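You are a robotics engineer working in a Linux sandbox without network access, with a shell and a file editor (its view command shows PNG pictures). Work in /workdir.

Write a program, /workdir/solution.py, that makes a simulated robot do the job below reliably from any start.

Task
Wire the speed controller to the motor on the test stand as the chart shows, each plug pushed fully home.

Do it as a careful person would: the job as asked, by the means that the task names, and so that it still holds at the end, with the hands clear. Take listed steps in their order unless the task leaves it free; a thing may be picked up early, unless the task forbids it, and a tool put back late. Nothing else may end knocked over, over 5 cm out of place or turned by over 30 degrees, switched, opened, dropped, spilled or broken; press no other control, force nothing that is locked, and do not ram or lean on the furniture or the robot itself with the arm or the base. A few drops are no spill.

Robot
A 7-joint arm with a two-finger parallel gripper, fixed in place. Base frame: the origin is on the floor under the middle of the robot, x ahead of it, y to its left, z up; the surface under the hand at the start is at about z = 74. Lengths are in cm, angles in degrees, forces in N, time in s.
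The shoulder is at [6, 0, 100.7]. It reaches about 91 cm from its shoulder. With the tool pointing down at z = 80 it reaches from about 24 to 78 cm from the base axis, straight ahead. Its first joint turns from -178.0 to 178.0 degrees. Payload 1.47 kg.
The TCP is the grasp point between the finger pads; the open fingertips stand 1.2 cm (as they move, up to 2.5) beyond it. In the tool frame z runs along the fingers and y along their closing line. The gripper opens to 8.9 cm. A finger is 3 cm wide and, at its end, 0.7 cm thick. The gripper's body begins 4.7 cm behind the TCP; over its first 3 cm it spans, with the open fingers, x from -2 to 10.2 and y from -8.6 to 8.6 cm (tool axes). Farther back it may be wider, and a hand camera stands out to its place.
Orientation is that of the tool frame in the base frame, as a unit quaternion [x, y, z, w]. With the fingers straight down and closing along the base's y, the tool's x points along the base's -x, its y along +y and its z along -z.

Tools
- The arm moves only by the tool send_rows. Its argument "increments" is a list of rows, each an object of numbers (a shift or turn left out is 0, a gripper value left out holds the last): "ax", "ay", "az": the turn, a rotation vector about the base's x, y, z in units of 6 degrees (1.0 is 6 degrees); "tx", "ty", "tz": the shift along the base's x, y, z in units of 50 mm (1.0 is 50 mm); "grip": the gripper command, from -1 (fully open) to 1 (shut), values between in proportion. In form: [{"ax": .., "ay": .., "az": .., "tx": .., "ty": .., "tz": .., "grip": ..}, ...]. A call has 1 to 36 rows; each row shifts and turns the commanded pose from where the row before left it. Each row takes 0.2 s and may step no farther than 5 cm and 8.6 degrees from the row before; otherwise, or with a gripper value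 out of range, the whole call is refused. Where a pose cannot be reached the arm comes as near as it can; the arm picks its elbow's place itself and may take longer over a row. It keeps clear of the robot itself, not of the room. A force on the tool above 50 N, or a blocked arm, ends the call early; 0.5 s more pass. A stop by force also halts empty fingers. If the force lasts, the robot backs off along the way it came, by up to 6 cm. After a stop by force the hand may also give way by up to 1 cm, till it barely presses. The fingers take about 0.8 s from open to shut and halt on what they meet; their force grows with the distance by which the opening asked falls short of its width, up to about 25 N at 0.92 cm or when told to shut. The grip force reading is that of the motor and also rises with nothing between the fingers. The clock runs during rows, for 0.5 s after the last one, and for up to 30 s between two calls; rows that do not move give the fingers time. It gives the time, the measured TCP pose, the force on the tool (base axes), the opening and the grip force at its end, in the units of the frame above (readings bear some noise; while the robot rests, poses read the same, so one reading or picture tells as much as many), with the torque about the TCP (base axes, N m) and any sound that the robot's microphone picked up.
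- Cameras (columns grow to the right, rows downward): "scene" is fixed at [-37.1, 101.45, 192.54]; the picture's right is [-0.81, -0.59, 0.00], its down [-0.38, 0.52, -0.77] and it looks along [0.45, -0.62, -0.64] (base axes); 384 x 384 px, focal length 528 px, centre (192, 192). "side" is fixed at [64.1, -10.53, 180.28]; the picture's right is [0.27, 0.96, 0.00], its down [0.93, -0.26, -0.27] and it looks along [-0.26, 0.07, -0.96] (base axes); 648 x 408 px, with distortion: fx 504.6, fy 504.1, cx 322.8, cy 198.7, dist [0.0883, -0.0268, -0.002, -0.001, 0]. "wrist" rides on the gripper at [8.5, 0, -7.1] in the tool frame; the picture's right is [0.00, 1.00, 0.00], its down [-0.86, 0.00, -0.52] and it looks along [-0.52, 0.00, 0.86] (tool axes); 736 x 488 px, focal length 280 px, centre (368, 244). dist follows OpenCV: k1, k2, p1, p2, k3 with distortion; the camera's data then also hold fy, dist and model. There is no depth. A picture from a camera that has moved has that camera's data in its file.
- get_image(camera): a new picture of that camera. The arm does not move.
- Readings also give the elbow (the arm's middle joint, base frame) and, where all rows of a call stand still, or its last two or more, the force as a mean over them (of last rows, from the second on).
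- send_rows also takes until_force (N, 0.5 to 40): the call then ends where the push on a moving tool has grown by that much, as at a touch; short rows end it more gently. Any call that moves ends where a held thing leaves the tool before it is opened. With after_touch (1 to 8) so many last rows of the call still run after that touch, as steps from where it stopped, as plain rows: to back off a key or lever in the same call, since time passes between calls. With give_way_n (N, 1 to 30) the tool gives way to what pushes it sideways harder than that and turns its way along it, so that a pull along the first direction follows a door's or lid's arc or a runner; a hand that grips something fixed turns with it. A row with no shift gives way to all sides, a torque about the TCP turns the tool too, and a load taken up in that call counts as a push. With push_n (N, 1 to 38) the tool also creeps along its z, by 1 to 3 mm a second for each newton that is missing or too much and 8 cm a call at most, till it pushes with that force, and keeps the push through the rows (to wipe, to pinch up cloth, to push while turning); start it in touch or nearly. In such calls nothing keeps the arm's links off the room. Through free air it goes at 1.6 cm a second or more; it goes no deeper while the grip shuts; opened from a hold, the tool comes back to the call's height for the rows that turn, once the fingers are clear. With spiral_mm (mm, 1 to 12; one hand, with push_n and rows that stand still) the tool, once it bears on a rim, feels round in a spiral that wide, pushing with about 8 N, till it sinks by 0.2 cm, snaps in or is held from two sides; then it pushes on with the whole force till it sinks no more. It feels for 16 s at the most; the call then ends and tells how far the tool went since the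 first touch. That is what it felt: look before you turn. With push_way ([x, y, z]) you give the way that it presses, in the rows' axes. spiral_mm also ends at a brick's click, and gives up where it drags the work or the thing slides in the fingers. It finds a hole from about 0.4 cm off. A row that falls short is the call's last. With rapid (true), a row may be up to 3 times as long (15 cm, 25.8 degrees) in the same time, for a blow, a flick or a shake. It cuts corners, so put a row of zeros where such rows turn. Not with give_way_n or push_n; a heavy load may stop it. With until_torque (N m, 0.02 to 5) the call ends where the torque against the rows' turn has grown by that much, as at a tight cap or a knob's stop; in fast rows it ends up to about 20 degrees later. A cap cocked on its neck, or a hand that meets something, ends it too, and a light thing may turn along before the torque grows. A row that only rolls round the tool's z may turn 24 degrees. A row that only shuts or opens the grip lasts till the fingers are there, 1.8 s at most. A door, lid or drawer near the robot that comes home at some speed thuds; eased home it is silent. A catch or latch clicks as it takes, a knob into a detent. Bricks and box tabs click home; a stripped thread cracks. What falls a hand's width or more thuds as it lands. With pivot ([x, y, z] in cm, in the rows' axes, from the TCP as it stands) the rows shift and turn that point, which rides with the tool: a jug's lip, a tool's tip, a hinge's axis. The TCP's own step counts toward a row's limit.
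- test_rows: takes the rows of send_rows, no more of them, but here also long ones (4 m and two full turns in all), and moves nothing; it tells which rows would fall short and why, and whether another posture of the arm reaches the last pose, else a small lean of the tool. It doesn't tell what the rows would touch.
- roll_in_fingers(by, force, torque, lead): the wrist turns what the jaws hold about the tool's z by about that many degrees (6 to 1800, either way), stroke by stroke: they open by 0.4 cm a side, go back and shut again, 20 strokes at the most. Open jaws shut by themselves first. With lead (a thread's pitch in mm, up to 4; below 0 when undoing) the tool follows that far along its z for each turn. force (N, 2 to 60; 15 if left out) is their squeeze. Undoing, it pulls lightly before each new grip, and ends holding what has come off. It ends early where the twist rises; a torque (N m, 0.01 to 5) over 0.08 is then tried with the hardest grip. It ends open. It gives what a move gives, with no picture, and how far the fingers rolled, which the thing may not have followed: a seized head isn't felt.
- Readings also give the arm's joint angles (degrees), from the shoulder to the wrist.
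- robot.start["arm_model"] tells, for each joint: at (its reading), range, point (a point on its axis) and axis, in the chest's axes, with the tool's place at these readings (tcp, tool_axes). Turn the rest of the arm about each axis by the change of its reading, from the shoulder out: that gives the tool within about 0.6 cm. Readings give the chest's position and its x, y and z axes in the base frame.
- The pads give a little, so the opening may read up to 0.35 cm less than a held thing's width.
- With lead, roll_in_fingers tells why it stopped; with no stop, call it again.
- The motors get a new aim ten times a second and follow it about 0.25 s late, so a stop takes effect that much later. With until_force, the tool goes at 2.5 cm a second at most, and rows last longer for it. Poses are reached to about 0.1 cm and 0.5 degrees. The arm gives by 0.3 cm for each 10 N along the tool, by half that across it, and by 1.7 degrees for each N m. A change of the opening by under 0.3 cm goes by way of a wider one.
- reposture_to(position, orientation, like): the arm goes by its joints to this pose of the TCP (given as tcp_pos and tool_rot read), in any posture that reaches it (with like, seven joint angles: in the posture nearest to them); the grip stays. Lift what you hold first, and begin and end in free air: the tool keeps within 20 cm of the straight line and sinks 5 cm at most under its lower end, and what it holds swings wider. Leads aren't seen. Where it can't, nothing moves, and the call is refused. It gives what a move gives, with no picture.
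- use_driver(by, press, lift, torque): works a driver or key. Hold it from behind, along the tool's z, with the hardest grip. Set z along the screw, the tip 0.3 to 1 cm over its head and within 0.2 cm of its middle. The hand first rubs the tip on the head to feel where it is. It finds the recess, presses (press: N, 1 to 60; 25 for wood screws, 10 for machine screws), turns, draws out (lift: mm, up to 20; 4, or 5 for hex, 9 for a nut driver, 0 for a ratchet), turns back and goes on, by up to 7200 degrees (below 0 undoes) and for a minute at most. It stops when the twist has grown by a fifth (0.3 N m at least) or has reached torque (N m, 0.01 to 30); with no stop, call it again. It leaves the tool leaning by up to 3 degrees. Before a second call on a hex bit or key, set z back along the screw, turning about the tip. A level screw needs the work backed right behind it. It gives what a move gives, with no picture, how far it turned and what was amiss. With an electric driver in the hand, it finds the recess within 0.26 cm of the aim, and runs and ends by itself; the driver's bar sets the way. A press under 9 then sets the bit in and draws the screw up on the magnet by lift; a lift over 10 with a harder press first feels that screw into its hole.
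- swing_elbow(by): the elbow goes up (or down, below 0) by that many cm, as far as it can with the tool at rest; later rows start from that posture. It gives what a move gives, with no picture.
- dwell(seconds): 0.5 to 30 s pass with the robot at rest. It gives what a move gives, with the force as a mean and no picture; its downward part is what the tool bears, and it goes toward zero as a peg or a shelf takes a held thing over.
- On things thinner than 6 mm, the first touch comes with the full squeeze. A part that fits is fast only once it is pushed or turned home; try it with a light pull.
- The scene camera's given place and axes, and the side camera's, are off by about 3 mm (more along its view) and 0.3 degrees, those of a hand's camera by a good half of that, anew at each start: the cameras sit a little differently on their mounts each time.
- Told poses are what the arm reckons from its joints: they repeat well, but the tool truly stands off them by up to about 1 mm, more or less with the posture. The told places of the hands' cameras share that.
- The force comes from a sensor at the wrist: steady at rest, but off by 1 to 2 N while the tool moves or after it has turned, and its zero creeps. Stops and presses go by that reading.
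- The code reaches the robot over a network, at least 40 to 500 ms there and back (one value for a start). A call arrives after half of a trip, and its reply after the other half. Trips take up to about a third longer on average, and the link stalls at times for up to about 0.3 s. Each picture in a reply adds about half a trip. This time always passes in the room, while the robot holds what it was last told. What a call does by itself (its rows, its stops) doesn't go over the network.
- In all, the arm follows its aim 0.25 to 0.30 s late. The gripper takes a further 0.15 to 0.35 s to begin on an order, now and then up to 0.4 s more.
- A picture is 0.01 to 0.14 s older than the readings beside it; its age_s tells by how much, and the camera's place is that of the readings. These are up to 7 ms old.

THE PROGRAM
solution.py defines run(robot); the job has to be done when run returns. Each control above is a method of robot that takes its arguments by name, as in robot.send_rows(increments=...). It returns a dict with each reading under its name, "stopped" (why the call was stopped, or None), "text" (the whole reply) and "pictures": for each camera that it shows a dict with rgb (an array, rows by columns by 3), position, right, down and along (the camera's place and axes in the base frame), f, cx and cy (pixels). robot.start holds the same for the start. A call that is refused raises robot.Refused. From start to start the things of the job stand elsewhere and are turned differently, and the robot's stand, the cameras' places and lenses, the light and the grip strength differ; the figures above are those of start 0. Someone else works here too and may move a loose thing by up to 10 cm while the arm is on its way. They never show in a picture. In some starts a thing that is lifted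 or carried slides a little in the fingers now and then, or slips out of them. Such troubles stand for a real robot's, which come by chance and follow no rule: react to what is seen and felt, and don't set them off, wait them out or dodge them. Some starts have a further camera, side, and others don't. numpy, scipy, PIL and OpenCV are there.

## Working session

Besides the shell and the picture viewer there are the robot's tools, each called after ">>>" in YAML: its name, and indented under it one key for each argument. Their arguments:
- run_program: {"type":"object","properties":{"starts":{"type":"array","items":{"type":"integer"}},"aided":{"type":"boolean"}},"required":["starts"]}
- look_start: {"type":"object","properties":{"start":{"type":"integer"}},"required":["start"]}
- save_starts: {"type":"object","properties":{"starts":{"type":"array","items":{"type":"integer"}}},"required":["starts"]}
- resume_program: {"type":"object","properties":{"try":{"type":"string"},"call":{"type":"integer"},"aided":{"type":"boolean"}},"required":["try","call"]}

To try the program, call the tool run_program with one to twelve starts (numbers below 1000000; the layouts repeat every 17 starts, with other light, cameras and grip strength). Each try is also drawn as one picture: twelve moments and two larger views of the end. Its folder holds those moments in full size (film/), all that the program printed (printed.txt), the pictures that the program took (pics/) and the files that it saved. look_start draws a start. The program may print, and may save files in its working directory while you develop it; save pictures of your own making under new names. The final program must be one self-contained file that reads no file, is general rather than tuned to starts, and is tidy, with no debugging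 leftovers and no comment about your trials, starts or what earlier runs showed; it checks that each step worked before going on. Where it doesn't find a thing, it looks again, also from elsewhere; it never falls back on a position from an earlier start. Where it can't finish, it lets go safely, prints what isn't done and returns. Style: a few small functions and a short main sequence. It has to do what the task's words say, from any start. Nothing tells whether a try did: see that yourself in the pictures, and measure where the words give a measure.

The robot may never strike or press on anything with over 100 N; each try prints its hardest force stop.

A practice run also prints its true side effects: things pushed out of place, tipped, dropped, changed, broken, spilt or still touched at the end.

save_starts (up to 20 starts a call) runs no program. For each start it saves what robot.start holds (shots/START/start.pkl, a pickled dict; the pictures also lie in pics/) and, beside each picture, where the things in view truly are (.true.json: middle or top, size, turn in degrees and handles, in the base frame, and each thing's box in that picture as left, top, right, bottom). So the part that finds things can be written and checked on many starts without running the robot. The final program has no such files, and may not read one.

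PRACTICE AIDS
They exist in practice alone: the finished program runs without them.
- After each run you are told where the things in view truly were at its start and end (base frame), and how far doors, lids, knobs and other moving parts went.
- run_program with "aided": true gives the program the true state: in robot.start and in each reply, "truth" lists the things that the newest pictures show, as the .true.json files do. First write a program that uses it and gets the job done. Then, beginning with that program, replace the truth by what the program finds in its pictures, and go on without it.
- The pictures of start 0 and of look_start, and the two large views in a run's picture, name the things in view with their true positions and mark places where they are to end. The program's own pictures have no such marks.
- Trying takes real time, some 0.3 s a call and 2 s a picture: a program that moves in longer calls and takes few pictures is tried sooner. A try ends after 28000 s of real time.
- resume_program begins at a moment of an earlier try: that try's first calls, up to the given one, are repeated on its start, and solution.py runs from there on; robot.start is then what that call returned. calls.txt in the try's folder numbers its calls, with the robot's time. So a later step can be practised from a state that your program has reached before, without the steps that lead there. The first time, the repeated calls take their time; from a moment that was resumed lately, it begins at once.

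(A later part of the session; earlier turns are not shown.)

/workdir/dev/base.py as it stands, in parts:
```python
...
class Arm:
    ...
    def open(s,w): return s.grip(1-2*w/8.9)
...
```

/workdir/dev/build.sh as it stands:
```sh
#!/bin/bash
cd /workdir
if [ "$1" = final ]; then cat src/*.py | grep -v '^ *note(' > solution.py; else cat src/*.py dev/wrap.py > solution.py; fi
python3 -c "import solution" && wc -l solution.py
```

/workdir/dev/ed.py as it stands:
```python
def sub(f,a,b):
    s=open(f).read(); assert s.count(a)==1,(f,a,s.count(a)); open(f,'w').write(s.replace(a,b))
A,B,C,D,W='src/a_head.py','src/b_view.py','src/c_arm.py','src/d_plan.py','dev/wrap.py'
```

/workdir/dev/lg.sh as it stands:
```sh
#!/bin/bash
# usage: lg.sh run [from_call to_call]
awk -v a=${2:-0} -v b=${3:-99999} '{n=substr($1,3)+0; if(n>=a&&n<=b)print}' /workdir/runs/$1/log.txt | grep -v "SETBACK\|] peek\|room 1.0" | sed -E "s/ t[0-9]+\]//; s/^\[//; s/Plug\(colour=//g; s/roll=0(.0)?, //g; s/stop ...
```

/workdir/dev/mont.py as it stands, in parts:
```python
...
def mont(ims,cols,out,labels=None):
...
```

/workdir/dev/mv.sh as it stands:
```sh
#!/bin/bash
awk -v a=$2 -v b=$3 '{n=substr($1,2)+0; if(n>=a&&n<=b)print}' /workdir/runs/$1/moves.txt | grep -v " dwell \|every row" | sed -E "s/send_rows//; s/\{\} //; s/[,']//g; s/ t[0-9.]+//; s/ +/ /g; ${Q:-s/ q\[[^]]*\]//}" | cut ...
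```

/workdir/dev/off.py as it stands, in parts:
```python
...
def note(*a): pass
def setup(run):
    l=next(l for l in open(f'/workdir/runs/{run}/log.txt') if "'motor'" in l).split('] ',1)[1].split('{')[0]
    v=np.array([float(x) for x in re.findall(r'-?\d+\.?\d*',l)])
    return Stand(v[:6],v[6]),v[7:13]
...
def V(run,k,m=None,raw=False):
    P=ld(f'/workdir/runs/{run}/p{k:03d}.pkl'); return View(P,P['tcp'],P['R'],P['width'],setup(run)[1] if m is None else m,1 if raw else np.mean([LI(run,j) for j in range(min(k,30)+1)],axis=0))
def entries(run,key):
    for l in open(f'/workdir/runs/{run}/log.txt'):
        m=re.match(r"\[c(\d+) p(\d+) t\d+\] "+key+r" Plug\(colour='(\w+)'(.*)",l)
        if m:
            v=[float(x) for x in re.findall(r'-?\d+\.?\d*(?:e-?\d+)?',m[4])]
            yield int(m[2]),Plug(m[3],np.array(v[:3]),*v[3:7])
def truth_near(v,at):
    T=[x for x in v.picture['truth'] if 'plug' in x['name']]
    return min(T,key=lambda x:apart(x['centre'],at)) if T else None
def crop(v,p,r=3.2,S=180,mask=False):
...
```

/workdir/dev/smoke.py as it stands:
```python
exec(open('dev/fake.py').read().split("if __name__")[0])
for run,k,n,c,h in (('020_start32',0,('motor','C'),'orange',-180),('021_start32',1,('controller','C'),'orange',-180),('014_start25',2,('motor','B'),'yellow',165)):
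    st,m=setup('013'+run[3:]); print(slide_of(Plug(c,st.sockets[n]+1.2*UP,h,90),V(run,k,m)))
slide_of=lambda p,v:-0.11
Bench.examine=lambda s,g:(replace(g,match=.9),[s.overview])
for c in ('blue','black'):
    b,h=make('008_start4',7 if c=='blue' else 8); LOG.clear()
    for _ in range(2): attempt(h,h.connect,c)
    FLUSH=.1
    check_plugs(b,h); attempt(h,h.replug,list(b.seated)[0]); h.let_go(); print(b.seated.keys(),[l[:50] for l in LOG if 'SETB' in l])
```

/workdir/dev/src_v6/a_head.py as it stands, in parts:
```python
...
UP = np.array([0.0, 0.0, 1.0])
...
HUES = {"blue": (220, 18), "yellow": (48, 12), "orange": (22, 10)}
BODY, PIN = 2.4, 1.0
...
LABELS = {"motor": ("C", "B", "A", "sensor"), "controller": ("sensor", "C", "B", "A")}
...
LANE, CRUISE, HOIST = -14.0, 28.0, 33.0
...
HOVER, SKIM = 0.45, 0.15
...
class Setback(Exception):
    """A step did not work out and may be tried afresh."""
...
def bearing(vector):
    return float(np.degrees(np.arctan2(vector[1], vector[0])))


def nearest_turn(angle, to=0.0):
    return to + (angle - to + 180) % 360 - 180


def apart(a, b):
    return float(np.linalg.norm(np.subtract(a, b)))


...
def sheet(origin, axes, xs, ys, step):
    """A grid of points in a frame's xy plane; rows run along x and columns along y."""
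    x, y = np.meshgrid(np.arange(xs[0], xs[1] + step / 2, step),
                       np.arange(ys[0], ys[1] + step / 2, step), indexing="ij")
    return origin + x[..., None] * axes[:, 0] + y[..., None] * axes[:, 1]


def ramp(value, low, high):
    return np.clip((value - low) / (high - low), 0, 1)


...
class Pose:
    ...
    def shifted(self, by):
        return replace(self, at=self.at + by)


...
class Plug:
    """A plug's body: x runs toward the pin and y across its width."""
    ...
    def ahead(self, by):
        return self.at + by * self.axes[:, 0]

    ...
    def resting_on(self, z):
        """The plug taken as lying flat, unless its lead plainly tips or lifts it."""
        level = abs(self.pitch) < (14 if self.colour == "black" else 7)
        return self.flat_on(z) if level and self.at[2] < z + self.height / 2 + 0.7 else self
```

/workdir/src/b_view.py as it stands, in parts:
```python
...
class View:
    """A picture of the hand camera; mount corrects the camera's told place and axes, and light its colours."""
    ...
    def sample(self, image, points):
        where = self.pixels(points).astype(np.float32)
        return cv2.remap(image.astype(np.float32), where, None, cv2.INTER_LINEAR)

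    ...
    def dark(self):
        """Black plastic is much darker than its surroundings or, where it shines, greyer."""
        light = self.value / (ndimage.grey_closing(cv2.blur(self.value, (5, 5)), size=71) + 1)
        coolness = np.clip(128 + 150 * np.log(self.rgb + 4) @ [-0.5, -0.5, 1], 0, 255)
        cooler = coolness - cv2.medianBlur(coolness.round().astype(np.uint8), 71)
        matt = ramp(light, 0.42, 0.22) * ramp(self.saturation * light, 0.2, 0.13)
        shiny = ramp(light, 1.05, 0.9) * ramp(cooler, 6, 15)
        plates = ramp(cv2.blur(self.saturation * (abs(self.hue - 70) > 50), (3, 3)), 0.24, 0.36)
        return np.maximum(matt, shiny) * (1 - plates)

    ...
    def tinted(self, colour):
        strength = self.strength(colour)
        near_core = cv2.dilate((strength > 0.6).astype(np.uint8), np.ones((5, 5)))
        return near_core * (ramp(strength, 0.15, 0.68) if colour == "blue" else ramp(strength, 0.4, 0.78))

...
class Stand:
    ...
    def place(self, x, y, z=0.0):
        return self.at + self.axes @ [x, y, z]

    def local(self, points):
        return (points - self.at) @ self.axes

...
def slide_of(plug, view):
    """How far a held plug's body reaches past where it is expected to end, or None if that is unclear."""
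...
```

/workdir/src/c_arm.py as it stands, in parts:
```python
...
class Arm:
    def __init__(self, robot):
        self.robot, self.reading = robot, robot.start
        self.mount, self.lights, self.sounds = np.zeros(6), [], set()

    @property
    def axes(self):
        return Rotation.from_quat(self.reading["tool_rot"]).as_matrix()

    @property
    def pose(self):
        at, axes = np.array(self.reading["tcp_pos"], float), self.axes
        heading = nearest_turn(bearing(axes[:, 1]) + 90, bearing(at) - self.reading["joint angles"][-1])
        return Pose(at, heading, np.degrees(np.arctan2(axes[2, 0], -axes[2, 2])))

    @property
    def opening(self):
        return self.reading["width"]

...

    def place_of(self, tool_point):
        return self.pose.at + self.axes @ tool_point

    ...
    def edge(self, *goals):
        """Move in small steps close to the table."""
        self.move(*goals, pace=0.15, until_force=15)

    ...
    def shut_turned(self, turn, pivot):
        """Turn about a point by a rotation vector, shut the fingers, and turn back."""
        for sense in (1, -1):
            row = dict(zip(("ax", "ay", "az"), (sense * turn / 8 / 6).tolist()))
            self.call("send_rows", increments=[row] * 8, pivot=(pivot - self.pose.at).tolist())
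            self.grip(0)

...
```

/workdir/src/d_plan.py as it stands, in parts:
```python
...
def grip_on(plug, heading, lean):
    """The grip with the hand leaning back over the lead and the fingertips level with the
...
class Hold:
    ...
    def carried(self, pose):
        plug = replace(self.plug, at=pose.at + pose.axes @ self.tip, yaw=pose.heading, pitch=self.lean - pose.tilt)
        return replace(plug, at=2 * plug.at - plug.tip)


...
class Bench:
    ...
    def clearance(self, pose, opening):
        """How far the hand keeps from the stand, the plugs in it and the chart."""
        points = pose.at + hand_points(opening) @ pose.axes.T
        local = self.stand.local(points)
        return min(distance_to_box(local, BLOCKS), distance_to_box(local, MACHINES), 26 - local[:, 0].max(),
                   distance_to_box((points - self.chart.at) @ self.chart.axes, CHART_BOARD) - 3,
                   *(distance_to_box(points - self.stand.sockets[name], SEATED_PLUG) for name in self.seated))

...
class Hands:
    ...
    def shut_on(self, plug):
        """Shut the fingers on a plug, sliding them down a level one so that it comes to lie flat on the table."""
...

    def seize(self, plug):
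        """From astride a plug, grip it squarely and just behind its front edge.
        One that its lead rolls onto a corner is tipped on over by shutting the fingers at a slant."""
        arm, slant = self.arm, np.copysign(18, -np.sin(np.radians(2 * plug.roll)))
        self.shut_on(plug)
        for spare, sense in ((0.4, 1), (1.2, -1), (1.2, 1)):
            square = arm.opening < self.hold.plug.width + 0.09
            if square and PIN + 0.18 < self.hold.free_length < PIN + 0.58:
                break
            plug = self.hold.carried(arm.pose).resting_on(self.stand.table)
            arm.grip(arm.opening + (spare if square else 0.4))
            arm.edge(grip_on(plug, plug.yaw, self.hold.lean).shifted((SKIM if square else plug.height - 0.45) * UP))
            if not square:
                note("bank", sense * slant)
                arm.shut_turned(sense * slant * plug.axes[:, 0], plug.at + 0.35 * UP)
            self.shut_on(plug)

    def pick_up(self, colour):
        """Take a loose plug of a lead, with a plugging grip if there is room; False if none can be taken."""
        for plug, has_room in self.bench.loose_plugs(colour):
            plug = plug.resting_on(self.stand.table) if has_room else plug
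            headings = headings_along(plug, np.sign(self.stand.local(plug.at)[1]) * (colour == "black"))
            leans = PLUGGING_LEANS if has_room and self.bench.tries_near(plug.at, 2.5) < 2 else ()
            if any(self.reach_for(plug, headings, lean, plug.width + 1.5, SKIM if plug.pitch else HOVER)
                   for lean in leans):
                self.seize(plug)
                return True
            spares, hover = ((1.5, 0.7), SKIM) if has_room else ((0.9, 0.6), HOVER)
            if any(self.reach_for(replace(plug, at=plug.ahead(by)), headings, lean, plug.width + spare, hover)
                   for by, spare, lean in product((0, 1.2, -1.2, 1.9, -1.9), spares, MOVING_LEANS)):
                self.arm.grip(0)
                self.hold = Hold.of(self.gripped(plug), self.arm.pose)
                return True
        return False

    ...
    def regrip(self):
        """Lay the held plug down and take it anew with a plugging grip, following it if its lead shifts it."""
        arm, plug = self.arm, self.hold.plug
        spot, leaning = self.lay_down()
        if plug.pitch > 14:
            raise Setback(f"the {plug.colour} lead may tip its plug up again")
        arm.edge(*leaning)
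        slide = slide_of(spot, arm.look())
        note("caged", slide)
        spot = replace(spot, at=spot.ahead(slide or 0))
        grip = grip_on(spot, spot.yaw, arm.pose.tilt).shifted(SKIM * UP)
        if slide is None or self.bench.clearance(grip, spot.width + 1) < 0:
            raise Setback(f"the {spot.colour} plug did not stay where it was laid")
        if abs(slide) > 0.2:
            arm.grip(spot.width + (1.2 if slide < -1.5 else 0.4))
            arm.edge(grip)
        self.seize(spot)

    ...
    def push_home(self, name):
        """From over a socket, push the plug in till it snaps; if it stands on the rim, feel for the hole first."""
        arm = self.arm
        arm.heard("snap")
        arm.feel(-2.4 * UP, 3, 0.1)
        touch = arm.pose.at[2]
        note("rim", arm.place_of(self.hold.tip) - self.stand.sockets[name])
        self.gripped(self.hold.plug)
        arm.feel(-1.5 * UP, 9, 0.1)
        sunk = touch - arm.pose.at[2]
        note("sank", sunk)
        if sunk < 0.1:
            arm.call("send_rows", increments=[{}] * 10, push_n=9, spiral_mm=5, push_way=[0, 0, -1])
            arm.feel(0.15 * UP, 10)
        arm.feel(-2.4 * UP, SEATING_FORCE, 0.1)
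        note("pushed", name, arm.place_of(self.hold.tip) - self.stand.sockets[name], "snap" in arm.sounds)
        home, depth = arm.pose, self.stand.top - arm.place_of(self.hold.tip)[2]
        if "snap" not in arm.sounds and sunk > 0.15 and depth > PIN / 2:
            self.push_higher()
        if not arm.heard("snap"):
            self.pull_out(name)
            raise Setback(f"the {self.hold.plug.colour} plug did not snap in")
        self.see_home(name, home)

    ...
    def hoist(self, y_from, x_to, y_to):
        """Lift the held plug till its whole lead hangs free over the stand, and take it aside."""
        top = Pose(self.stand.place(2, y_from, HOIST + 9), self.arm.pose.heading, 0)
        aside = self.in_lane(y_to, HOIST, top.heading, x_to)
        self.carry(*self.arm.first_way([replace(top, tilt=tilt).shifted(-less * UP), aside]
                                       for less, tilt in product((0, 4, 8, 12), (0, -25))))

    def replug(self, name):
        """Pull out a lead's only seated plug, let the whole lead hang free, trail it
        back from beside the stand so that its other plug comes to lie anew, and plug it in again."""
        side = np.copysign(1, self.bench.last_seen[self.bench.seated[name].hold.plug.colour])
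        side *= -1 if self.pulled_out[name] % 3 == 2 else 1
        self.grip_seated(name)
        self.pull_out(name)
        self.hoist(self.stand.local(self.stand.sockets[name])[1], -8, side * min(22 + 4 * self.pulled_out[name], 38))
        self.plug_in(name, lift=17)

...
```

View /workdir/v/a.png

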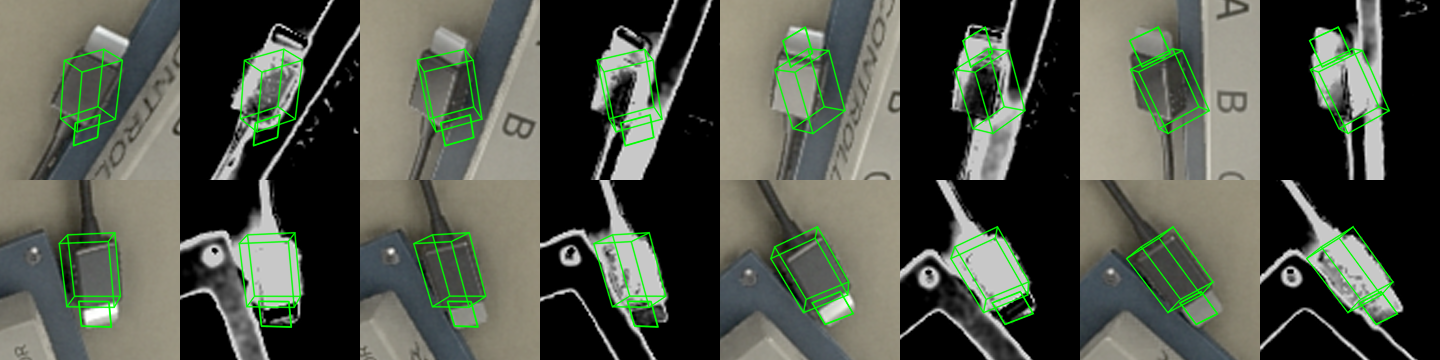

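```bash
cd /workdir && python3 - <<'E'
import re,os
n=0
for run in sorted(os.listdir('runs')):
    if run[:3] not in('023','024','027','030'): continue
    L=open(f'runs/{run}/log.txt').read().split('\n')
    for i,l in enumerate(L):
        m=re.search(r'sank (\S+)',l)
        if m and 'sensor' not in L[i+1]:
            n+=1
            if float(m[1])<0.1: print(run,L[i-2].partition('] ')[2],L[i-1].partition('] ')[2],m[1],L[i+1].partition('] ')[2])
print(n)
E
cat > dev/blk.py <<'E'
exec(open('/workdir/dev/off.py').read())
import os
from multiprocessing import Pool
old=View.dark
def new(self):
    light = self.value / (ndimage.grey_closing(cv2.blur(self.value, (5, 5)), size=71) + 1)
    coolness = np.clip(128 + 150 * np.log(self.rgb + 4) @ [-0.5, -0.5, 1], 0, 255)
    cooler = coolness - ndimage.grey_opening(cv2.medianBlur(coolness.round().astype(np.uint8), 71), size=101)
    matt = ramp(light, 0.42, 0.22) * ramp(self.saturation * light, 0.2, 0.13)
    shiny = ramp(light, 1.05, 0.9) * ramp(cooler, 6, 15)
    plates = ramp(cv2.blur(self.saturation * (abs(self.hue - 70) > 50), (3, 3)), 0.17, 0.27)
    plates = np.maximum(plates, cv2.dilate(ndimage.grey_opening(plates, size=5), np.ones((5, 5))))
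    return np.maximum(matt, shiny) * (1 - plates)
def job(a):
    run,k,p=a; vs=[V(run,k-1),V(run,k)]
    T=[x for x in vs[1].picture['truth'] or [] if 'sensor plug' in x['name'] and apart(x['centre'],p.at)<1.5 and x['centre'][2]<77]
    out=[]
    for f in (old,new):
        View.dark=f
        for v in vs: v.masks={}
        q=(fit_either_way if p.match<.7 else fit_plug)(vs,p,(1,1,1,20,20,30))
        out.append((q.match,apart(q.at[:2],T[0]['centre'][:2]) if T else -1,abs(nearest_turn(q.yaw-T[0]['yaw']+90)) if T else -1))
    return run,k,p.match,out
if __name__=='__main__':
    J=[]
    for run in sorted(os.listdir('/workdir/runs')):
        if run[:3] in('023','024','030') and run!='030_start80': J+=[(run,k,p) for k,p in entries(run,'examined') if p.colour=='black'][:16]
    R=Pool(2).map(job,J,4)
    good=np.array([[r[2],*r[3][0],*r[3][1]] for r in R if r[3][0][1]>=0 and r[2]>=.7]); print(len(good),good.mean(0),good.min(0),good.max(0))
    for r in R:
        if r[3][0][1]>=0 and min(r[2],r[3][1][0])<.7: print(r[0],r[1],r[2],np.array(r[3]).ravel())
    print('false',sorted([(round(r[3][1][0],2),round(r[3][0][0],2),r[2],r[0][2:],r[1]) for r in R if r[3][0][1]<0])[-6:])
E
export OMP_NUM_THREADS=1 OPENBLAS_NUM_THREADS=1; time python3 dev/blk.py
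```

```text
023_start36 heading 165.20 20.95 rim [-0.01 -0.02 -0.37] 0.03 pushed ('motor', 'B') [-0.56  0.38 -0.78] False
023_start36 heading 165.20 21.08 rim [-0.08  0.03 -0.51] 0.04 pushed ('motor', 'B') [-0.32  0.14 -0.61] False
023_start41 heading -165.12 23.68 rim [ 0.07  0.01 -0.22] 0.03 pushed ('controller', 'A') [-0.25 -0.07 -0.55] False
023_start41 heading -165.12 23.48 rim [ 0.03 -0.03 -0.26] 0.08 pushed ('controller', 'A') [-0.28 -0.04 -0.66] False
023_start42 heading 165.00 19.44 rim [0.06 0.   0.78] 0.0 pushed ('motor', 'B') [0.03 0.02 0.77] False
023_start44 heading 164.97 32.08 rim [ 0.02 -0.01 -0.17] 0.07 pushed ('motor', 'B') [ 0.01 -0.04 -0.92] True
023_start47 heading -150.04 26.01 rim [-0.04 -0.1  -0.57] -0.01 pushed ('controller', 'A') [-0.35 -0.24 -0.73] False
023_start47 heading -180.04 25.54 rim [ 0.11 -0.01 -0.09] -0.01 pushed ('motor', 'C') [ 0.42  0.01 -0.97] True
024_start58 heading -165.12 23.27 rim [ 0.02 -0.04 -0.18] 0.07 pushed ('controller', 'A') [ 0.32  0.08 -1.16] True
024_start58 heading 164.87 30.17 rim [ 0.04 -0.04  0.27] 0.01 pushed ('motor', 'B') [ 0.22 -0.1  -1.12] True
024_start62 heading -164.85 22.04 rim [-0.01  0.02 -0.04] 0.01 pushed ('controller', 'A') [ 0.47  0.06 -0.95] True
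024_start75 heading -180.08 29.84 rim [-0.04 -0.05  0.24] 0.07 pushed ('motor', 'A') [ 0.27 -0.6  -1.31] False
030_start103 heading 165.02 15.34 rim [ 0.03  0.03 -0.11] 0.05 pushed ('motor', 'A') [ 5.31 -4.75  2.93] False
030_start120 heading -150.04 15.39 rim [ 0.04  0.02 -0.05] -0.01 pushed ('controller', 'A') [ 0.13  0.06 -1.39] True
030_start120 heading 149.95 17.74 rim [0.01 0.03 0.52] 0.0 pushed ('motor', 'C') [0.01 0.02 0.51] False
030_start68 heading -150.04 20.22 rim [ 0.04 -0.08 -0.06] 0.09 pushed ('controller', 'A') [ 0.16 -0.   -1.25] True
030_start71 heading -164.98 19.28 rim [ 0.1   0.   -0.01] 0.04 pushed ('controller', 'A') [ 0.05  0.1  -0.97] True
030_start76 heading 165.04 19.30 rim [0.   0.07 0.74] 0.0 pushed ('motor', 'B') [ 0.12 -0.06 -1.03] True
030_start77 heading -180.20 19.66 rim [-0.    0.02 -0.27] 0.06 pushed ('motor', 'A') [-0.02 -0.08 -1.15] True
030_start77 heading -165.20 18.48 rim [-0.02 -0.   -0.2 ] 0.06 pushed ('controller', 'C') [ 0.31  0.01 -1.2 ] True
245
82 [ 0.79  0.8   0.47 17.1   0.8   0.47 17.14] [0.7  0.7  0.28 0.02 0.48 0.27 0.01] [  0.85   0.85   0.75 179.86   0.85   0.74 179.84]
023_start36 20 0.63 [  0.7    0.9  130.74   0.71   0.34  55.66]
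023_start36 23 0.63 [  0.62   0.55  15.52   0.66   0.43 164.04]
023_start36 26 0.64 [  0.65   0.33 174.52   0.68   0.1  175.33]
023_start36 29 0.56 [  0.59   0.48 179.67   0.65   0.55 178.45]
023_start36 34 0.51 [  0.53   0.28 177.6    0.6    0.52 178.47]
023_start36 39 0.51 [  0.53   0.36 177.86   0.62   0.57 178.88]
023_start36 46 0.52 [  0.53   0.32 177.66   0.62   0.56 178.78]
023_start36 55 0.66 [  0.66   0.67 179.61   0.75   0.66 175.83]
023_start36 152 0.73 [  0.77   0.45 138.5    0.48   0.47 144.49]
024_start52 113 0.59 [0.55 0.5  2.14 0.55 0.5  2.03]
024_start52 115 0.57 [0.58 0.52 2.41 0.58 0.52 2.56]
024_start52 120 0.58 [0.56 0.53 1.35 0.56 0.54 1.13]
024_start52 122 0.58 [0.57 0.48 1.7  0.58 0.48 2.1 ]
024_start52 125 0.58 [0.56 0.49 1.71 0.56 0.51 1.35]
024_start52 127 0.55 [0.58 0.35 0.19 0.58 0.35 0.54]
024_start52 130 0.57 [0.55 0.47 1.85 0.55 0.46 1.74]
024_start52 132 0.56 [0.58 0.35 1.37 0.57 0.36 1.58]
024_start52 136 0.65 [ 0.65  0.86 15.14  0.65  0.87 15.12]
024_start52 145 0.55 [0.57 0.67 5.76 0.47 0.76 6.9 ]
024_start52 155 0.27 [  0.29   0.93 179.45   0.28   0.9  179.54]
024_start53 18 0.7 [0.7  0.4  0.69 0.7  0.4  0.67]
024_start56 26 0.62 [ 0.73  0.08 72.47  0.73  0.08 72.19]
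024_start56 40 0.71 [ 0.7   0.39 70.04  0.7   0.39 70.  ]
024_start70 17 0.47 [  0.49   0.33  58.5    0.6    0.57 162.66]
024_start70 20 0.53 [0.58 0.47 2.67 0.59 0.48 2.68]
024_start70 23 0.57 [0.61 0.43 1.51 0.7  0.42 1.69]
024_start70 26 0.58 [0.61 0.4  1.65 0.7  0.39 1.74]
030_start120 28 0.46 [ 0.45  0.69 21.82  0.54  0.58 10.82]
030_start120 35 0.42 [  0.43   0.73 159.13   0.64   0.95 170.82]
030_start120 44 0.45 [  0.54   0.64 178.63   0.79   0.59 178.78]
030_start120 49 0.46 [  0.61   0.65 179.98   0.72   0.57 178.46]
030_start120 52 0.56 [  0.5    0.52  18.44   0.59   0.51 179.94]
false [(0.3, 0.43, 0.37, '0_start120', 26), (0.34, 0.43, 0.32, '0_start120', 47), (0.36, 0.35, 0.23, '4_start52', 118), (0.37, 0.21, 0.21, '0_start120', 23), (0.49, 0.47, 0.54, '0_start120', 57), (0.59, 0.41, 0.55, '0_start120', 63)]
real	0m40.481s
user	1m18.210s
sys	0m1.225s
```

```bash
cd /workdir && python3 - <<'E'
exec(open('dev/ed.py').read())
sub(B,'''cooler = coolness - cv2.medianBlur(coolness.round().astype(np.uint8), 71)''','''cooler = coolness - ndimage.grey_opening(cv2.medianBlur(coolness.round().astype(np.uint8), 71), size=101)''')
sub(B,'''(3, 3)), 0.24, 0.36)
''','''(3, 3)), 0.17, 0.27)
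        plates = np.maximum(plates, cv2.dilate(ndimage.grey_opening(plates, size=5), np.ones((5, 5))))
''')
sub(D,"        if sunk < 0.1:\n","        if sunk < 0.1 and not arm.is_folded:\n")
sub(C,'''    def place_of(self''','''    @property
    def is_folded(self):
        """Whether the elbow is bent too far for the arm to hold a push steadily."""
        return self.reading["joint angles"][3] > 168

    def place_of(self''')
E
python3 - <<'E'
exec(open('/workdir/dev/off.py').read())
last=None
for k in range(140,223):
    P=pickle.load(open(f'runs/030_start120/p{k:03d}.pkl','rb'))
    t=[(x['centre'],x['tilt']) for x in P['truth'] if 'plug' in x['name'] and apart(x['centre'][:2],(41.1,-12.3))<.6]
    if t and t[0][0][2]!=last: print(k,P['call'],t); last=t[0][0][2]
run='030_start120'; ims=[]
for k,p in entries(run,'examined'):
    if p.colour=='orange' and 172<k<200 and len(ims)<8:
        v=V(run,k); t=truth_near(v,p.at); print(k,p,t['centre'],t['yaw'],t['tilt']); ims+=[crop(V(run,k-1),p,5),crop(v,p,5)]
mont(ims,8,'/workdir/v/a.png')
E
dev/mv.sh 030_start120 1130 1142 | cut -c1-150; W=100 dev/lg.sh 030_start120 1054 1112
```

```text
140 829 [([41.1, -12.4, 77.7], 1)]
156 942 [([41.1, -12.4, 77.9], 3)]
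181 Plug(colour='orange', at=array([ 25.35, -25.55,  75.3 ]), yaw=186.13, pitch=32.69, roll=0.0, match=0.81) [24.9, -25.6, 75.0] -65.0 57
185 Plug(colour='orange', at=array([ 25.3 , -25.98,  75.28]), yaw=193.16, pitch=33.55, roll=0.0, match=0.84) [24.8, -26.1, 75.0] -55.0 57
189 Plug(colour='orange', at=array([ 24.72, -25.67,  75.28]), yaw=194.33, pitch=32.31, roll=0.0, match=0.77) [24.3, -25.8, 75.0] -58.0 57
192 Plug(colour='orange', at=array([ 28.83, -33.52,  75.3 ]), yaw=216.27, pitch=29.43, roll=0.0, match=0.89) [28.5, -33.8, 75.0] -32.0 60
c1130 16 {until_force: 3} [25.88 -25.57 78.35] F[0.0 0.2 0.0] w2.6 
c1131 2 [25.88 -25.57 78.35] F[0.1 -0.1 0.0] w1.52 
c1133 pic 182 [([24.9 -25.6 75.0] -66.0 58)]
c1134 2 [25.88 -25.57 78.35] F[0.1 -0.1 0.0] w1.88 
c1135 4 {until_force: 15} [25.96 -25.58 78.81] F[-0.1 0.2 -0.2] w1.88 
c1136 8 {pivot: [-0.5971533268901226 -0.04764393594820149 -3.156046980992926]} [26.09 -26.29 78.76] F[-0.3 -0.1 0.4] w1.88 
c1137 2 [26.09 -26.27 78.73] F[-0.4 0.0 0.5] w0.0 stopped in row 1: the held thing left the tool; the commanded pose is now the measured one
c1138 8 {pivot: [-0.7271533268901216 0.6423560640517998 -3.0760469809929276]} [25.96 -25.64 78.81] F[0.3 0.0 0.2] w0.0 
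c1139 2 [25.96 -25.65 78.8] F[0.2 0.0 0.1] w0.0 
c1140 2 [25.96 -25.65 78.8] F[0.3 0.1 0.1] w0.0 
c1141 2 [25.96 -25.65 78.8] F[0.1 0.0 0.0] w1.0 
c1142 4 [25.95 -25.58 84.82] F[-0.2 0.2 -0.1] w1.0 

c1054 p169 ===== orange 1
c1059 p170 guesses [[-12.55 -12.72] 180 0.83 [9.27 -18.17] 435 0.56 [-0.5  -19.35] 504 0.52]
c1066 p172 examined orange  178.72 1.34 0.90 [-12.59 -12.64 0.59]
c1067 p172 reach -181.27 0
c1074 p172 crosses False
c1075 p172 regrip [-16. -26. 0.55] -165.04 15
c1081 p173 caged -2.22
c1084 p173 shut 1.12 0.13
c1086 p174 in hand 1.37 -2.42 1.12
c1089 p174 shut 1.12 0.20
c1091 p175 in hand 1.42 -2.87 1.12
c1094 p175 shut 1.12 0.18
c1096 p176 in hand 1.34 -2.32 1.12
c1099 p176 shut 1.12 0.14
c1101 p177 in hand 1.33 -0.62 1.12
c1104 p178 in hand 0.70 0.0 1.08
c1105 p178 regrip [-16. -20. 0.55] -135.04 15
c1108 p178 raised the orange lead may tip its plug up again
c1110 p178 ===== orange 1
```

View /workdir/v/a.png

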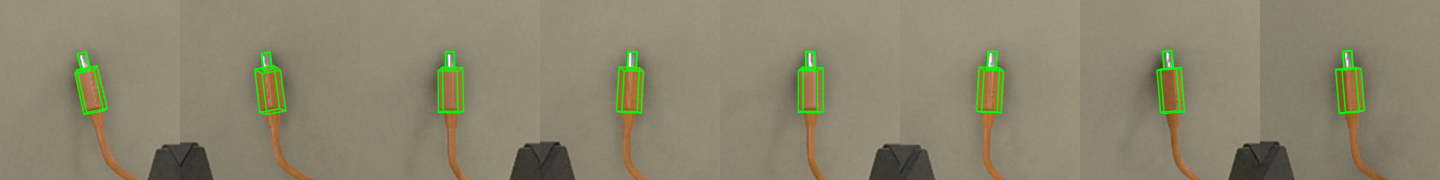

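```bash
cd /workdir && python3 - <<'E'
import re,os
for run in sorted(os.listdir('runs')):
    if run[:3] not in('023','024','027','030'): continue
    T=open(f'runs/{run}/log.txt').read()
    for seg in re.split(r'(?=\] (?:reach|regrip) )',T)[1:]:
        seg=re.split(r'heading|=====',seg)[0]
        sh=re.findall(r'\] (shut|bank|in hand|raised) (.*)',seg)
        o=[float(b.split()[0]) for a,b in sh if a=='shut']
        if any(1.2<x<1.6 or x>1.79 for x in o):
            print(run[2:3]+'_'+run[9:],seg[2:8],' '.join({'shut':lambda b:'s%s(%s)'%tuple(b.split()),'bank':lambda b:'B'+b[:-2],'in hand':lambda b:'>'+b.split()[-1],'raised':lambda b:'!'+b[-14:]}[a](b) for a,b in sh))
E
```

```text
3_34 reach  s1.8(0.50) >1.68 s1.68(-0.01) >1.68 >1.68
3_36 regrip s1.84(0.19) >1.84 s1.84(0.56) >1.72 s1.72(0.16) >1.72 s1.84(0.17) >1.84 >1.84
3_36 regrip s1.92(0.19) >1.92 s1.96(0.43) >1.88 s1.96(0.37) >1.88 s1.92(0.28) >1.92 >1.92
3_36 reach  s2.0(0.48) >2.0 s2.0(0.46) >1.96 s1.96(0.55) >1.0 !arm fell short
3_36 reach  s1.96(0.56) >1.84 >1.84
3_36 reach  s1.48(0.51) >1.12 >1.12
3_39 reach  s1.96(0.53) >1.73 >1.73
3_42 reach  s1.92(0.54) >1.84 >1.81
3_42 regrip s1.92(0.17) >1.92 !in the fingers
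3_42 reach  s1.81(0.53) >1.73 >1.67
3_46 reach  s1.95(0.49) >1.92 s1.95(0.33) >1.95 s1.95(0.26) >1.95 s1.95(0.53) >1.92 >1.92
4_52 reach  s1.92(0.37) >1.88 s1.88(0.33) >1.72 >1.72
4_52 reach  s1.96(-0.02) >1.96 s1.96(0.59) >1.96 s1.96(0.60) >1.96 s1.96(0.71) >1.96 >1.96
4_52 reach  s2.0(0.57) >2.0 !in the fingers
4_52 reach  s1.88(0.08) >1.88 s1.0(1.12) >1.0 s1.0(0.39) >1.0 >1.0
4_52 reach  s1.88(0.20) >1.88 !in the fingers
4_55 reach  s1.96(0.38) >1.93 s1.96(0.47) >1.72 >1.72
4_56 reach  s1.92(0.41) >1.92 s1.92(0.49) >1.92 s1.92(0.53) >1.92 s1.92(0.51) >1.92 >1.92
4_56 reach  s1.96(0.39) >1.96 s1.96(0.47) >1.96 s1.96(0.46) >1.96 s1.96(0.47) >1.96 >1.96
4_56 reach  s1.52(0.48) >1.12 >1.08
4_57 reach  s1.53(0.40) >1.12 >1.12
4_64 reach  s1.84(0.44) >1.73 >1.73
4_64 reach  s1.5(1.09) >1.5 !in the fingers
4_64 reach  s1.53(0.33) >1.53 s1.16(0.69) >1.16 >1.16
4_66 regrip s1.81(0.19) >1.81 s1.81(0.51) >1.77 >1.77
4_66 reach  s1.96(0.42) >1.73 >1.73
4_67 reach  s1.96(0.53) >1.7 >1.7
4_67 reach  s1.48(0.30) >1.48 s1.11(0.69) >1.11 s1.15(0.32) >1.15 >1.11
4_70 reach  s1.93(0.45) >1.88 s1.96(0.26) >1.96 s1.93(0.60) >1.76 >1.76
4_75 reach  s1.52(0.45) >1.12 >1.12
4_75 reach  s1.48(0.80) >1.48 s1.12(1.21) >1.12 s1.12(0.79) >1.12 >1.12
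7_52 regrip s1.12(0.22) >1.12 s1.12(0.23) >1.12 s1.48(0.21) >1.48 s1.48(0.33) >1.12 >1.08
0_103 reach  s1.97(0.45) >1.71 >1.71
0_103 reach  s1.57(0.50) >1.13 >1.13
0_120 regrip s1.8(0.18) >1.8 B-18 !in the fingers
0_120 regrip s1.96(0.17) >1.96 B-18 !in the fingers
0_120 reach  s1.52(0.76) >1.52 B-18 !in the fingers
0_120 reach  s1.52(0.82) >1.52 B-18 !in the fingers
0_120 reach  s1.52(0.63) >1.52 B-18 !in the fingers
0_120 reach  s1.52(0.70) >1.48 B-18 !in the fingers
0_73 reach  s1.98(0.46) >1.98 B18 s1.98(0.60) >1.98 B-18 s1.98(0.50) >1.71 >1.67
0_73 reach  s1.56(0.45) >1.56 B-18 s1.1(0.71) >1.06 s1.56(0.02) >1.56 B-18 s1.1(0.46) >1.1 >1.1
0_74 reach  s1.92(0.39) >1.84 B18 s1.96(0.69) >1.72 >1.72
0_76 reach  s1.91(0.36) >0.99 s0.99(0.15) >0.99 s0.99(0.15) >0.99 >0.99
0_77 reach  s1.96(0.37) >1.96 B18 s1.0(0.65) >1.0 s1.0(-0.07) >1.0 >1.0
0_82 reach  s1.52(-0.06) >1.52 B-18 s1.17(0.53) >1.17 >1.13
```

```bash
cd /workdir && cat > dev/rise.py <<'E'
import pickle,glob,os,re,sys,numpy as np
for run in sorted(os.listdir('/workdir/runs')):
    if run[:3] not in sys.argv[1:] or run in('024_start52','023_start36'): continue
    H={}
    for f in sorted(glob.glob(f'/workdir/runs/{run}/p*.pkl')):
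        P=pickle.load(open(f,'rb'))
        for x in P['truth'] or []:
            if 'plug' in x['name'] and x['tilt']<8 and 77.5<x['centre'][2]<78.2:
                key=next((k for k in H if abs(k-x['centre'][1])<1),x['centre'][1]); h=H.setdefault(key,[]); z=max(x['centre'][2],77.8)
                if not h or h[-1][1]!=z: h.append((P['call'],z,x['tilt']))
    for k,h in H.items():
        if any(z>77.85 for _,z,_ in h): print(run,k,h)
E
python3 dev/rise.py 023 024 030
```

```text
024_start55 -33.9 [(265, 77.8, 2), (400, 77.9, 1)]
024_start57 0.4 [(487, 77.8, 2), (493, 78.0, 2), (550, 77.8, 0)]
024_start66 -30.7 [(429, 77.8, 4), (439, 77.9, 6)]
024_start70 5.4 [(382, 77.8, 1), (388, 78.0, 2), (441, 77.8, 1)]
030_start120 -12.4 [(639, 77.8, 1), (942, 77.9, 3)]
030_start68 1.9 [(122, 77.9, 7), (128, 77.8, 5)]
030_start71 -9.6 [(284, 78.0, 1), (290, 78.1, 2), (334, 77.8, 2)]
```

```bash
cd /workdir && for a in "024_start55 255 275" "024_start66 425 445" "024_start57 483 497" "030_start71 278 294" "030_start68 116 130"; do W=100 dev/lg.sh $a | grep -v "^$" | grep "rim\|sank\|pushed\|gap\|higher" | xargs; done; dev/mv.sh 030_start120 908 943 | awk '{print}' | cut -c1-80 | grep -v "F\[-\?0.[0-9] -\?0.[0-9] -\?0.[0-9]\]"; grep -h "77.9" -m1 runs/024_start55/moves.txt | head -2; python3 - <<'E'
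import pickle,glob
for run,y in (('024_start55',-33.9),('024_start66',-30.7)):
    print([ (P['call'],x['centre'][2]) for P in (pickle.load(open(f,'rb')) for f in sorted(glob.glob(f'/workdir/runs/{run}/p*.pkl'))) for x in P['truth'] if 'plug' in x['name'] and x['tilt']<8 and abs(x['centre'][1]-y)<.5])
P=pickle.load(open('/workdir/runs/030_start68/p071.pkl','rb')); print([x for x in P['truth']][:3])
E
```

```text
c261 p42 rim [0.06 0.05 -0.25] c262 p42 sank 0.18 c263 p42 pushed motor C [0.11 0.05 -0.97] True c265 p43 gap motor C 0.04
c427 p64 higher 1.12 True c429 p65 gap motor B 0.07
c483 p73 rim [0.08 0.04 -0.2 ] c484 p73 sank 0.32 c485 p73 pushed controller C [0.24 0.09 -0.96] True c487 p74 gap controller C 0.14 c491 p74 higher 1.12 False c493 p75 gap controller C 0.27
c280 p44 rim [-0.07 0.07 -0.07] c281 p44 sank 0.26 c282 p44 pushed controller C [0.01 0.04 -0.5 ] True c284 p45 gap controller C 0.44 c288 p45 higher 1.08 False c290 p46 gap controller C 0.44
c116 p21 rim [-0.07 -0.01 -0.06] c117 p21 sank 0.01 c120 p21 pushed controller sensor [0.12 -0.11 -1.3 ] True c122 p22 gap controller sensor -0.22 c126 p22 higher 1.72 False c128 p23 gap controller sensor -0.25
c908 3 [33.63 -2.3 84.57] F[-0.3 1.1 3.3] w8.88 
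c909 2 [33.68 -2.28 84.57] F[-0.2 1.1 3.3] w2.6 
c917 6 {until_force: 8} [25.09 -21.38 78.31] F[1.0 0.6 0.5] w1.12 
c920 24 {until_force: 15} [26.21 -19.65 76.9] F[-1.1 1.2 0.2] w1.48 
c922 pic 153 [([25.1 -22.9 74.7] 168.0 89)]
c923 2 [26.22 -19.65 76.9] F[-1.0 1.3 0.0] w1.48 
c927 pic 154 [([24.4 -23.0 74.6] 161.0 90)]
c930 8 {pivot: [-0.9839841000473086 -1.7641417946785332 -2.462067070970164]} [26
c932 8 {pivot: [-1.67398410004731 -1.4341417946785313 -2.3420670709701596]} [25.
c936 11 {until_force: 10} [25.49 -20.55 76.94] F[-1.1 0.3 5.5] w1.16 
c937 2 [25.51 -20.53 76.89] F[-0.9 0.4 5.6] w1.16 
c939 pic 155 [([24.3 -23.2 74.5] -46.0 90)]
c940 19 {until_force: 8} [27.08 3.84 85.97] F[1.1 -0.7 0.6] w1.12 
c942 pic 156 [([26.3 3.0 82.3] 32.0 55)]
[(265, 77.7), (275, 77.7), (279, 77.7), (282, 77.7), (295, 77.7), (298, 77.7), (307, 77.7), (316, 77.7), (321, 77.7), (324, 77.7), (337, 77.7), (340, 77.7), (349, 77.7), (358, 77.7), (362, 77.7), (365, 77.7), (378, 77.7), (381, 77.7), (390, 77.7), (400, 77.9), (403, 77.9), (406, 77.9)]
[(429, 77.8), (439, 77.9), (442, 77.9), (445, 77.9), (448, 77.9), (458, 77.9), (467, 77.9)]
[{'name': 'motor lead', 'centre': [45.8, -2.5, 79.7], 'corners': [[46.2, 11.8, 80.1], [46.2, 11.8, 80.1], [46.0, -13.9, 80.7], [47.0, -14.0, 82.2]], 'top_z': 82.7}, {'name': 'bullet plug', 'centre': [46.2, -12.3, 77.8], 'size': [1.1, 1.1, 3.4], 'yaw': -90.0, 'tilt': 4, 'foot_top_z': [76.1, 79.5]}, {'name': 'bullet plug', 'centre': [46.1, 11.9, 77.8], 'size': [1.1, 1.1, 3.4], 'yaw': 32.0, 'tilt': 3, 'foot_top_z': [76.1, 79.5]}]
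```

```bash
cd /workdir && cat > dev/nb.py <<'E'
exec(open('/workdir/dev/off.py').read())
import os
from multiprocessing import Pool
COL=dict(A='blue',B='yellow',C='orange',sensor='black')
def job(run):
    st,m=setup(run); out=[]
    for l in open(f'/workdir/runs/{run}/log.txt'):
        g=re.match(r"\[c(\d+) p(\d+) t\d+\] gap \('(\w+)', '(\w+)'\) (\S+)",l)
        if not g or g[4]=='sensor': continue
        v=V(run,int(g[2])); h=bearing(v.picture['R'][:,1])+90
        for lab in LABELS[g[3]]:
            s=st.sockets[g[3],lab]; t=[x for x in v.picture['truth'] if 'plug' in x['name'] and apart(x['centre'],s+.75*UP)<.7]
            if t:
                p=Plug(COL[lab],s+BODY/2*UP,bearing(v.at-s),90,90*(lab=='sensor'))
                sl=slide_of(p,v)
                out.append((run,int(g[2]),g[3],g[4],lab,t[0]['centre'][2],np.nan if sl is None else -sl,crop(v,p,2.5,120)))
    return out
if __name__=='__main__':
    R=sum(Pool(2).map(job,[r for r in sorted(os.listdir('/workdir/runs')) if r[:3] in('024','030') and r not in('030_start80','024_start52')]),[])
    pickle.dump(R,open('/tmp/nb.pkl','wb'))
    for own in 'ABC':
        for lab in COL:
            x=np.array([r[6] for r in R if r[3]==own and r[4]==lab and r[5]<77.85])
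            if len(x): print(own,lab,len(x),np.isnan(x).sum(),np.nanpercentile(x,[0,10,50,90,100]),(x>.13).sum())
    print([r[:7] for r in R if r[5]>77.85])
    S=[r for r in R if r[5]>77.85 or r[6]>.13][:30]
    mont([r[7] for r in S],10,'/workdir/v/a.png',[f'{r[5]} {r[6]:.2f}' for r in S])
E
python3 dev/nb.py
```

```text
A A 51 1 [-0.78 -0.03  0.05  0.1   0.15] 1
A sensor 51 0 [-0.15 -0.08  0.    0.07  0.12] 0
B A 55 0 [-0.55 -0.1   0.05  0.35  2.08] 8
B B 56 0 [-1.   -0.64  0.01  0.1   0.2 ] 3
B C 56 0 [-0.08 -0.03  0.02  0.1   0.22] 2
B sensor 56 0 [-0.65 -0.3  -0.    0.22  0.95] 12
C A 50 0 [-0.08 -0.    0.05  0.1   0.22] 4
C C 47 0 [-0.08 -0.    0.05  0.11  0.17] 4
C sensor 51 0 [-0.73 -0.18  0.    0.1   0.27] 1
[('024_start57', 75, 'controller', 'C', 'C', 78.0, 0.2749999999999999), ('024_start70', 63, 'controller', 'C', 'C', 78.0, 0.2999999999999998), ('030_start120', 169, 'motor', 'C', 'A', 77.9, 0.04999999999999982), ('030_start120', 220, 'motor', 'B', 'A', 77.9, 0.09999999999999964), ('030_start71', 45, 'controller', 'C', 'C', 78.0, 0.44999999999999973), ('030_start71', 46, 'controller', 'C', 'C', 78.1, 0.44999999999999973)]
```

View /workdir/v/a.png

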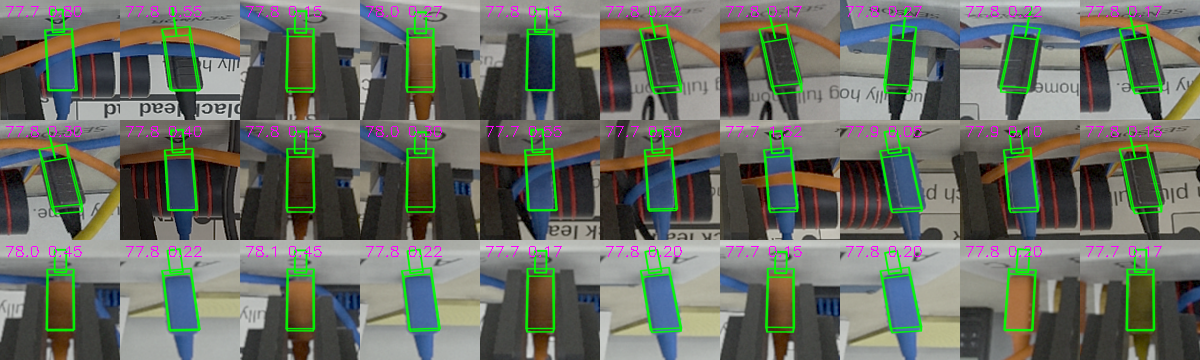

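```bash
cd /workdir && python3 - <<'E'
exec(open('dev/ed.py').read())
s=open(D).read()
a=s.index("    def seize(self"); b=s.index("    def pick_up(self")
s=s[:a]+'''    def follow(self, plug, lean, spare, hover=SKIM):
        """Shift the loosened fingers to where a plug between them is seen to lie."""
        grip = grip_on(plug, plug.yaw, lean).shifted(hover * UP)
        if self.bench.clearance(grip, plug.width + 1) < 0:
            raise Setback(f"the {plug.colour} plug has moved to where the hand has no room")
        self.arm.grip(self.arm.opening + spare)
        self.arm.edge(grip)

    def seize(self, plug):
        """From astride a plug, grip it squarely and just behind its front edge.
        One that its lead keeps rolled onto a corner is tipped on over by shutting the fingers at a slant."""
        arm, tip_over = self.arm, np.copysign(18, -np.sin(np.radians(2 * plug.roll)))
        self.shut_on(plug)
        for spare, slant in ((0.4, 0), (1.2, tip_over), (1.2, -tip_over)):
            plug = self.hold.carried(arm.pose).resting_on(self.stand.table)
            if arm.opening > plug.width + 0.11:
                self.follow(plug, self.hold.lean, 0.4, SKIM if plug.pitch else plug.height - 0.5)
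                note("bank", slant)
                if slant:
                    arm.shut_turned(slant * plug.axes[:, 0], plug.at + 0.35 * UP)
            elif PIN + 0.18 < self.hold.free_length < PIN + 0.58:
                break
            else:
                self.follow(plug, self.hold.lean, spare)
            self.shut_on(plug)

'''+s[b:]
a=s.index("        spot = replace(spot, at=spot.ahead(slide or 0))"); b=s.index("        self.seize(spot)")
s=s[:a]+'''        if slide is None:
            raise Setback(f"the {spot.colour} plug did not stay where it was laid")
        spot = replace(spot, at=spot.ahead(slide))
        if abs(slide) > 0.2:
            self.follow(spot, arm.pose.tilt, 0.85 if slide < -1.5 else 0.35)
'''+s[b:]
open(D,'w').write(s)
sub(D,'''        self.hoist(self.stand.local(self.stand.sockets[name])[1], -8, side * min(22 + 4 * self.pulled_out[name], 38))
''','''        self.hoist(self.stand.local(self.stand.sockets[name])[1], LANE if "sensor" in name else -8,
                   side * min(22 + 4 * self.pulled_out[name], 38))
''')
E
python3 - <<'E'
exec(open('/workdir/dev/off.py').read())
import os
R=[]
for run in sorted(os.listdir('/workdir/runs')):
    if run[:3] in('023','024','030') and run!='030_start80':
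        st,m=setup(run); pl=[]
        for k in (0,1,2,3,4,8,9):
            v=V(run,k)
            pl.append([np.median(v.sample(im,sheet(st.place(0,0,.8),st.axes,(5,9),ys,.2))) for ys in((-3.6,-2.6),(3,6)) for im in (v.saturation,nearest_turn(v.hue,100))])
        pl=np.array(pl); sat={c:[] for c in HUES}
        for k,p in list(entries(run,'examined'))[:14]:
            if p.colour in HUES and p.match>.5:
                for j in(k-1,k):
                    v=V(run,j); P=sheet(p.at+.5*UP,p.axes,(-.8,.8),(-.25,.25),.1); sat[p.colour].append((np.median(v.sample(v.saturation,P)),np.median(v.sample(v.hue,P))))
        if all(sat.values()): R.append([*np.median(pl,axis=0),pl[:,2].max()]+[f(np.array(sat[c])[:,i]) for c in HUES for i,f in((0,np.min),(0,np.median),(1,np.median))])
print('red s,h  blue s,h,max | plug min s, med s, hue'); print(np.percentile(R,[0,10,50,90,100],axis=0))
E
```

```text
red s,h  blue s,h,max | plug min s, med s, hue
[[  0.45   0.73   0.41 210.27   0.43   0.6    0.67 220.81   0.68   0.78  47.65   0.64   0.76  20.17]
 [  0.46   1.45   0.44 212.15   0.45   0.64   0.71 221.16   0.71   0.83  47.71   0.7    0.8   21.31]
 [  0.49   2.81   0.46 212.84   0.47   0.71   0.74 221.57   0.82   0.87  48.59   0.77   0.81  22.1 ]
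 [  0.52   3.72   0.48 213.5    0.49   0.76   0.77 222.02   0.88   0.9   49.11   0.81   0.85  22.61]
 [  0.59   6.43   0.49 214.45   0.51   0.76   0.77 222.63   0.89   0.91  49.63   0.83   0.86  22.97]]
```

```bash
cd /workdir && sed -i 's/(strength > 0.6)/(strength > 0.56)/' src/b_view.py && sed -i 's/,P\[.width.\],\(m[a-z.]*\))/,P["width"],\1,1)/' dev/smoke.py; dev/build.sh; python3 dev/smoke.py 2>&1 | tail -3; cp -r src dev/src_v7
```

```text
1482 solution.py
-0.09999999999999964
dict_keys([('controller', 'A'), ('motor', 'A')]) []
dict_keys([('controller', 'sensor'), ('motor', 'sensor')]) []
```

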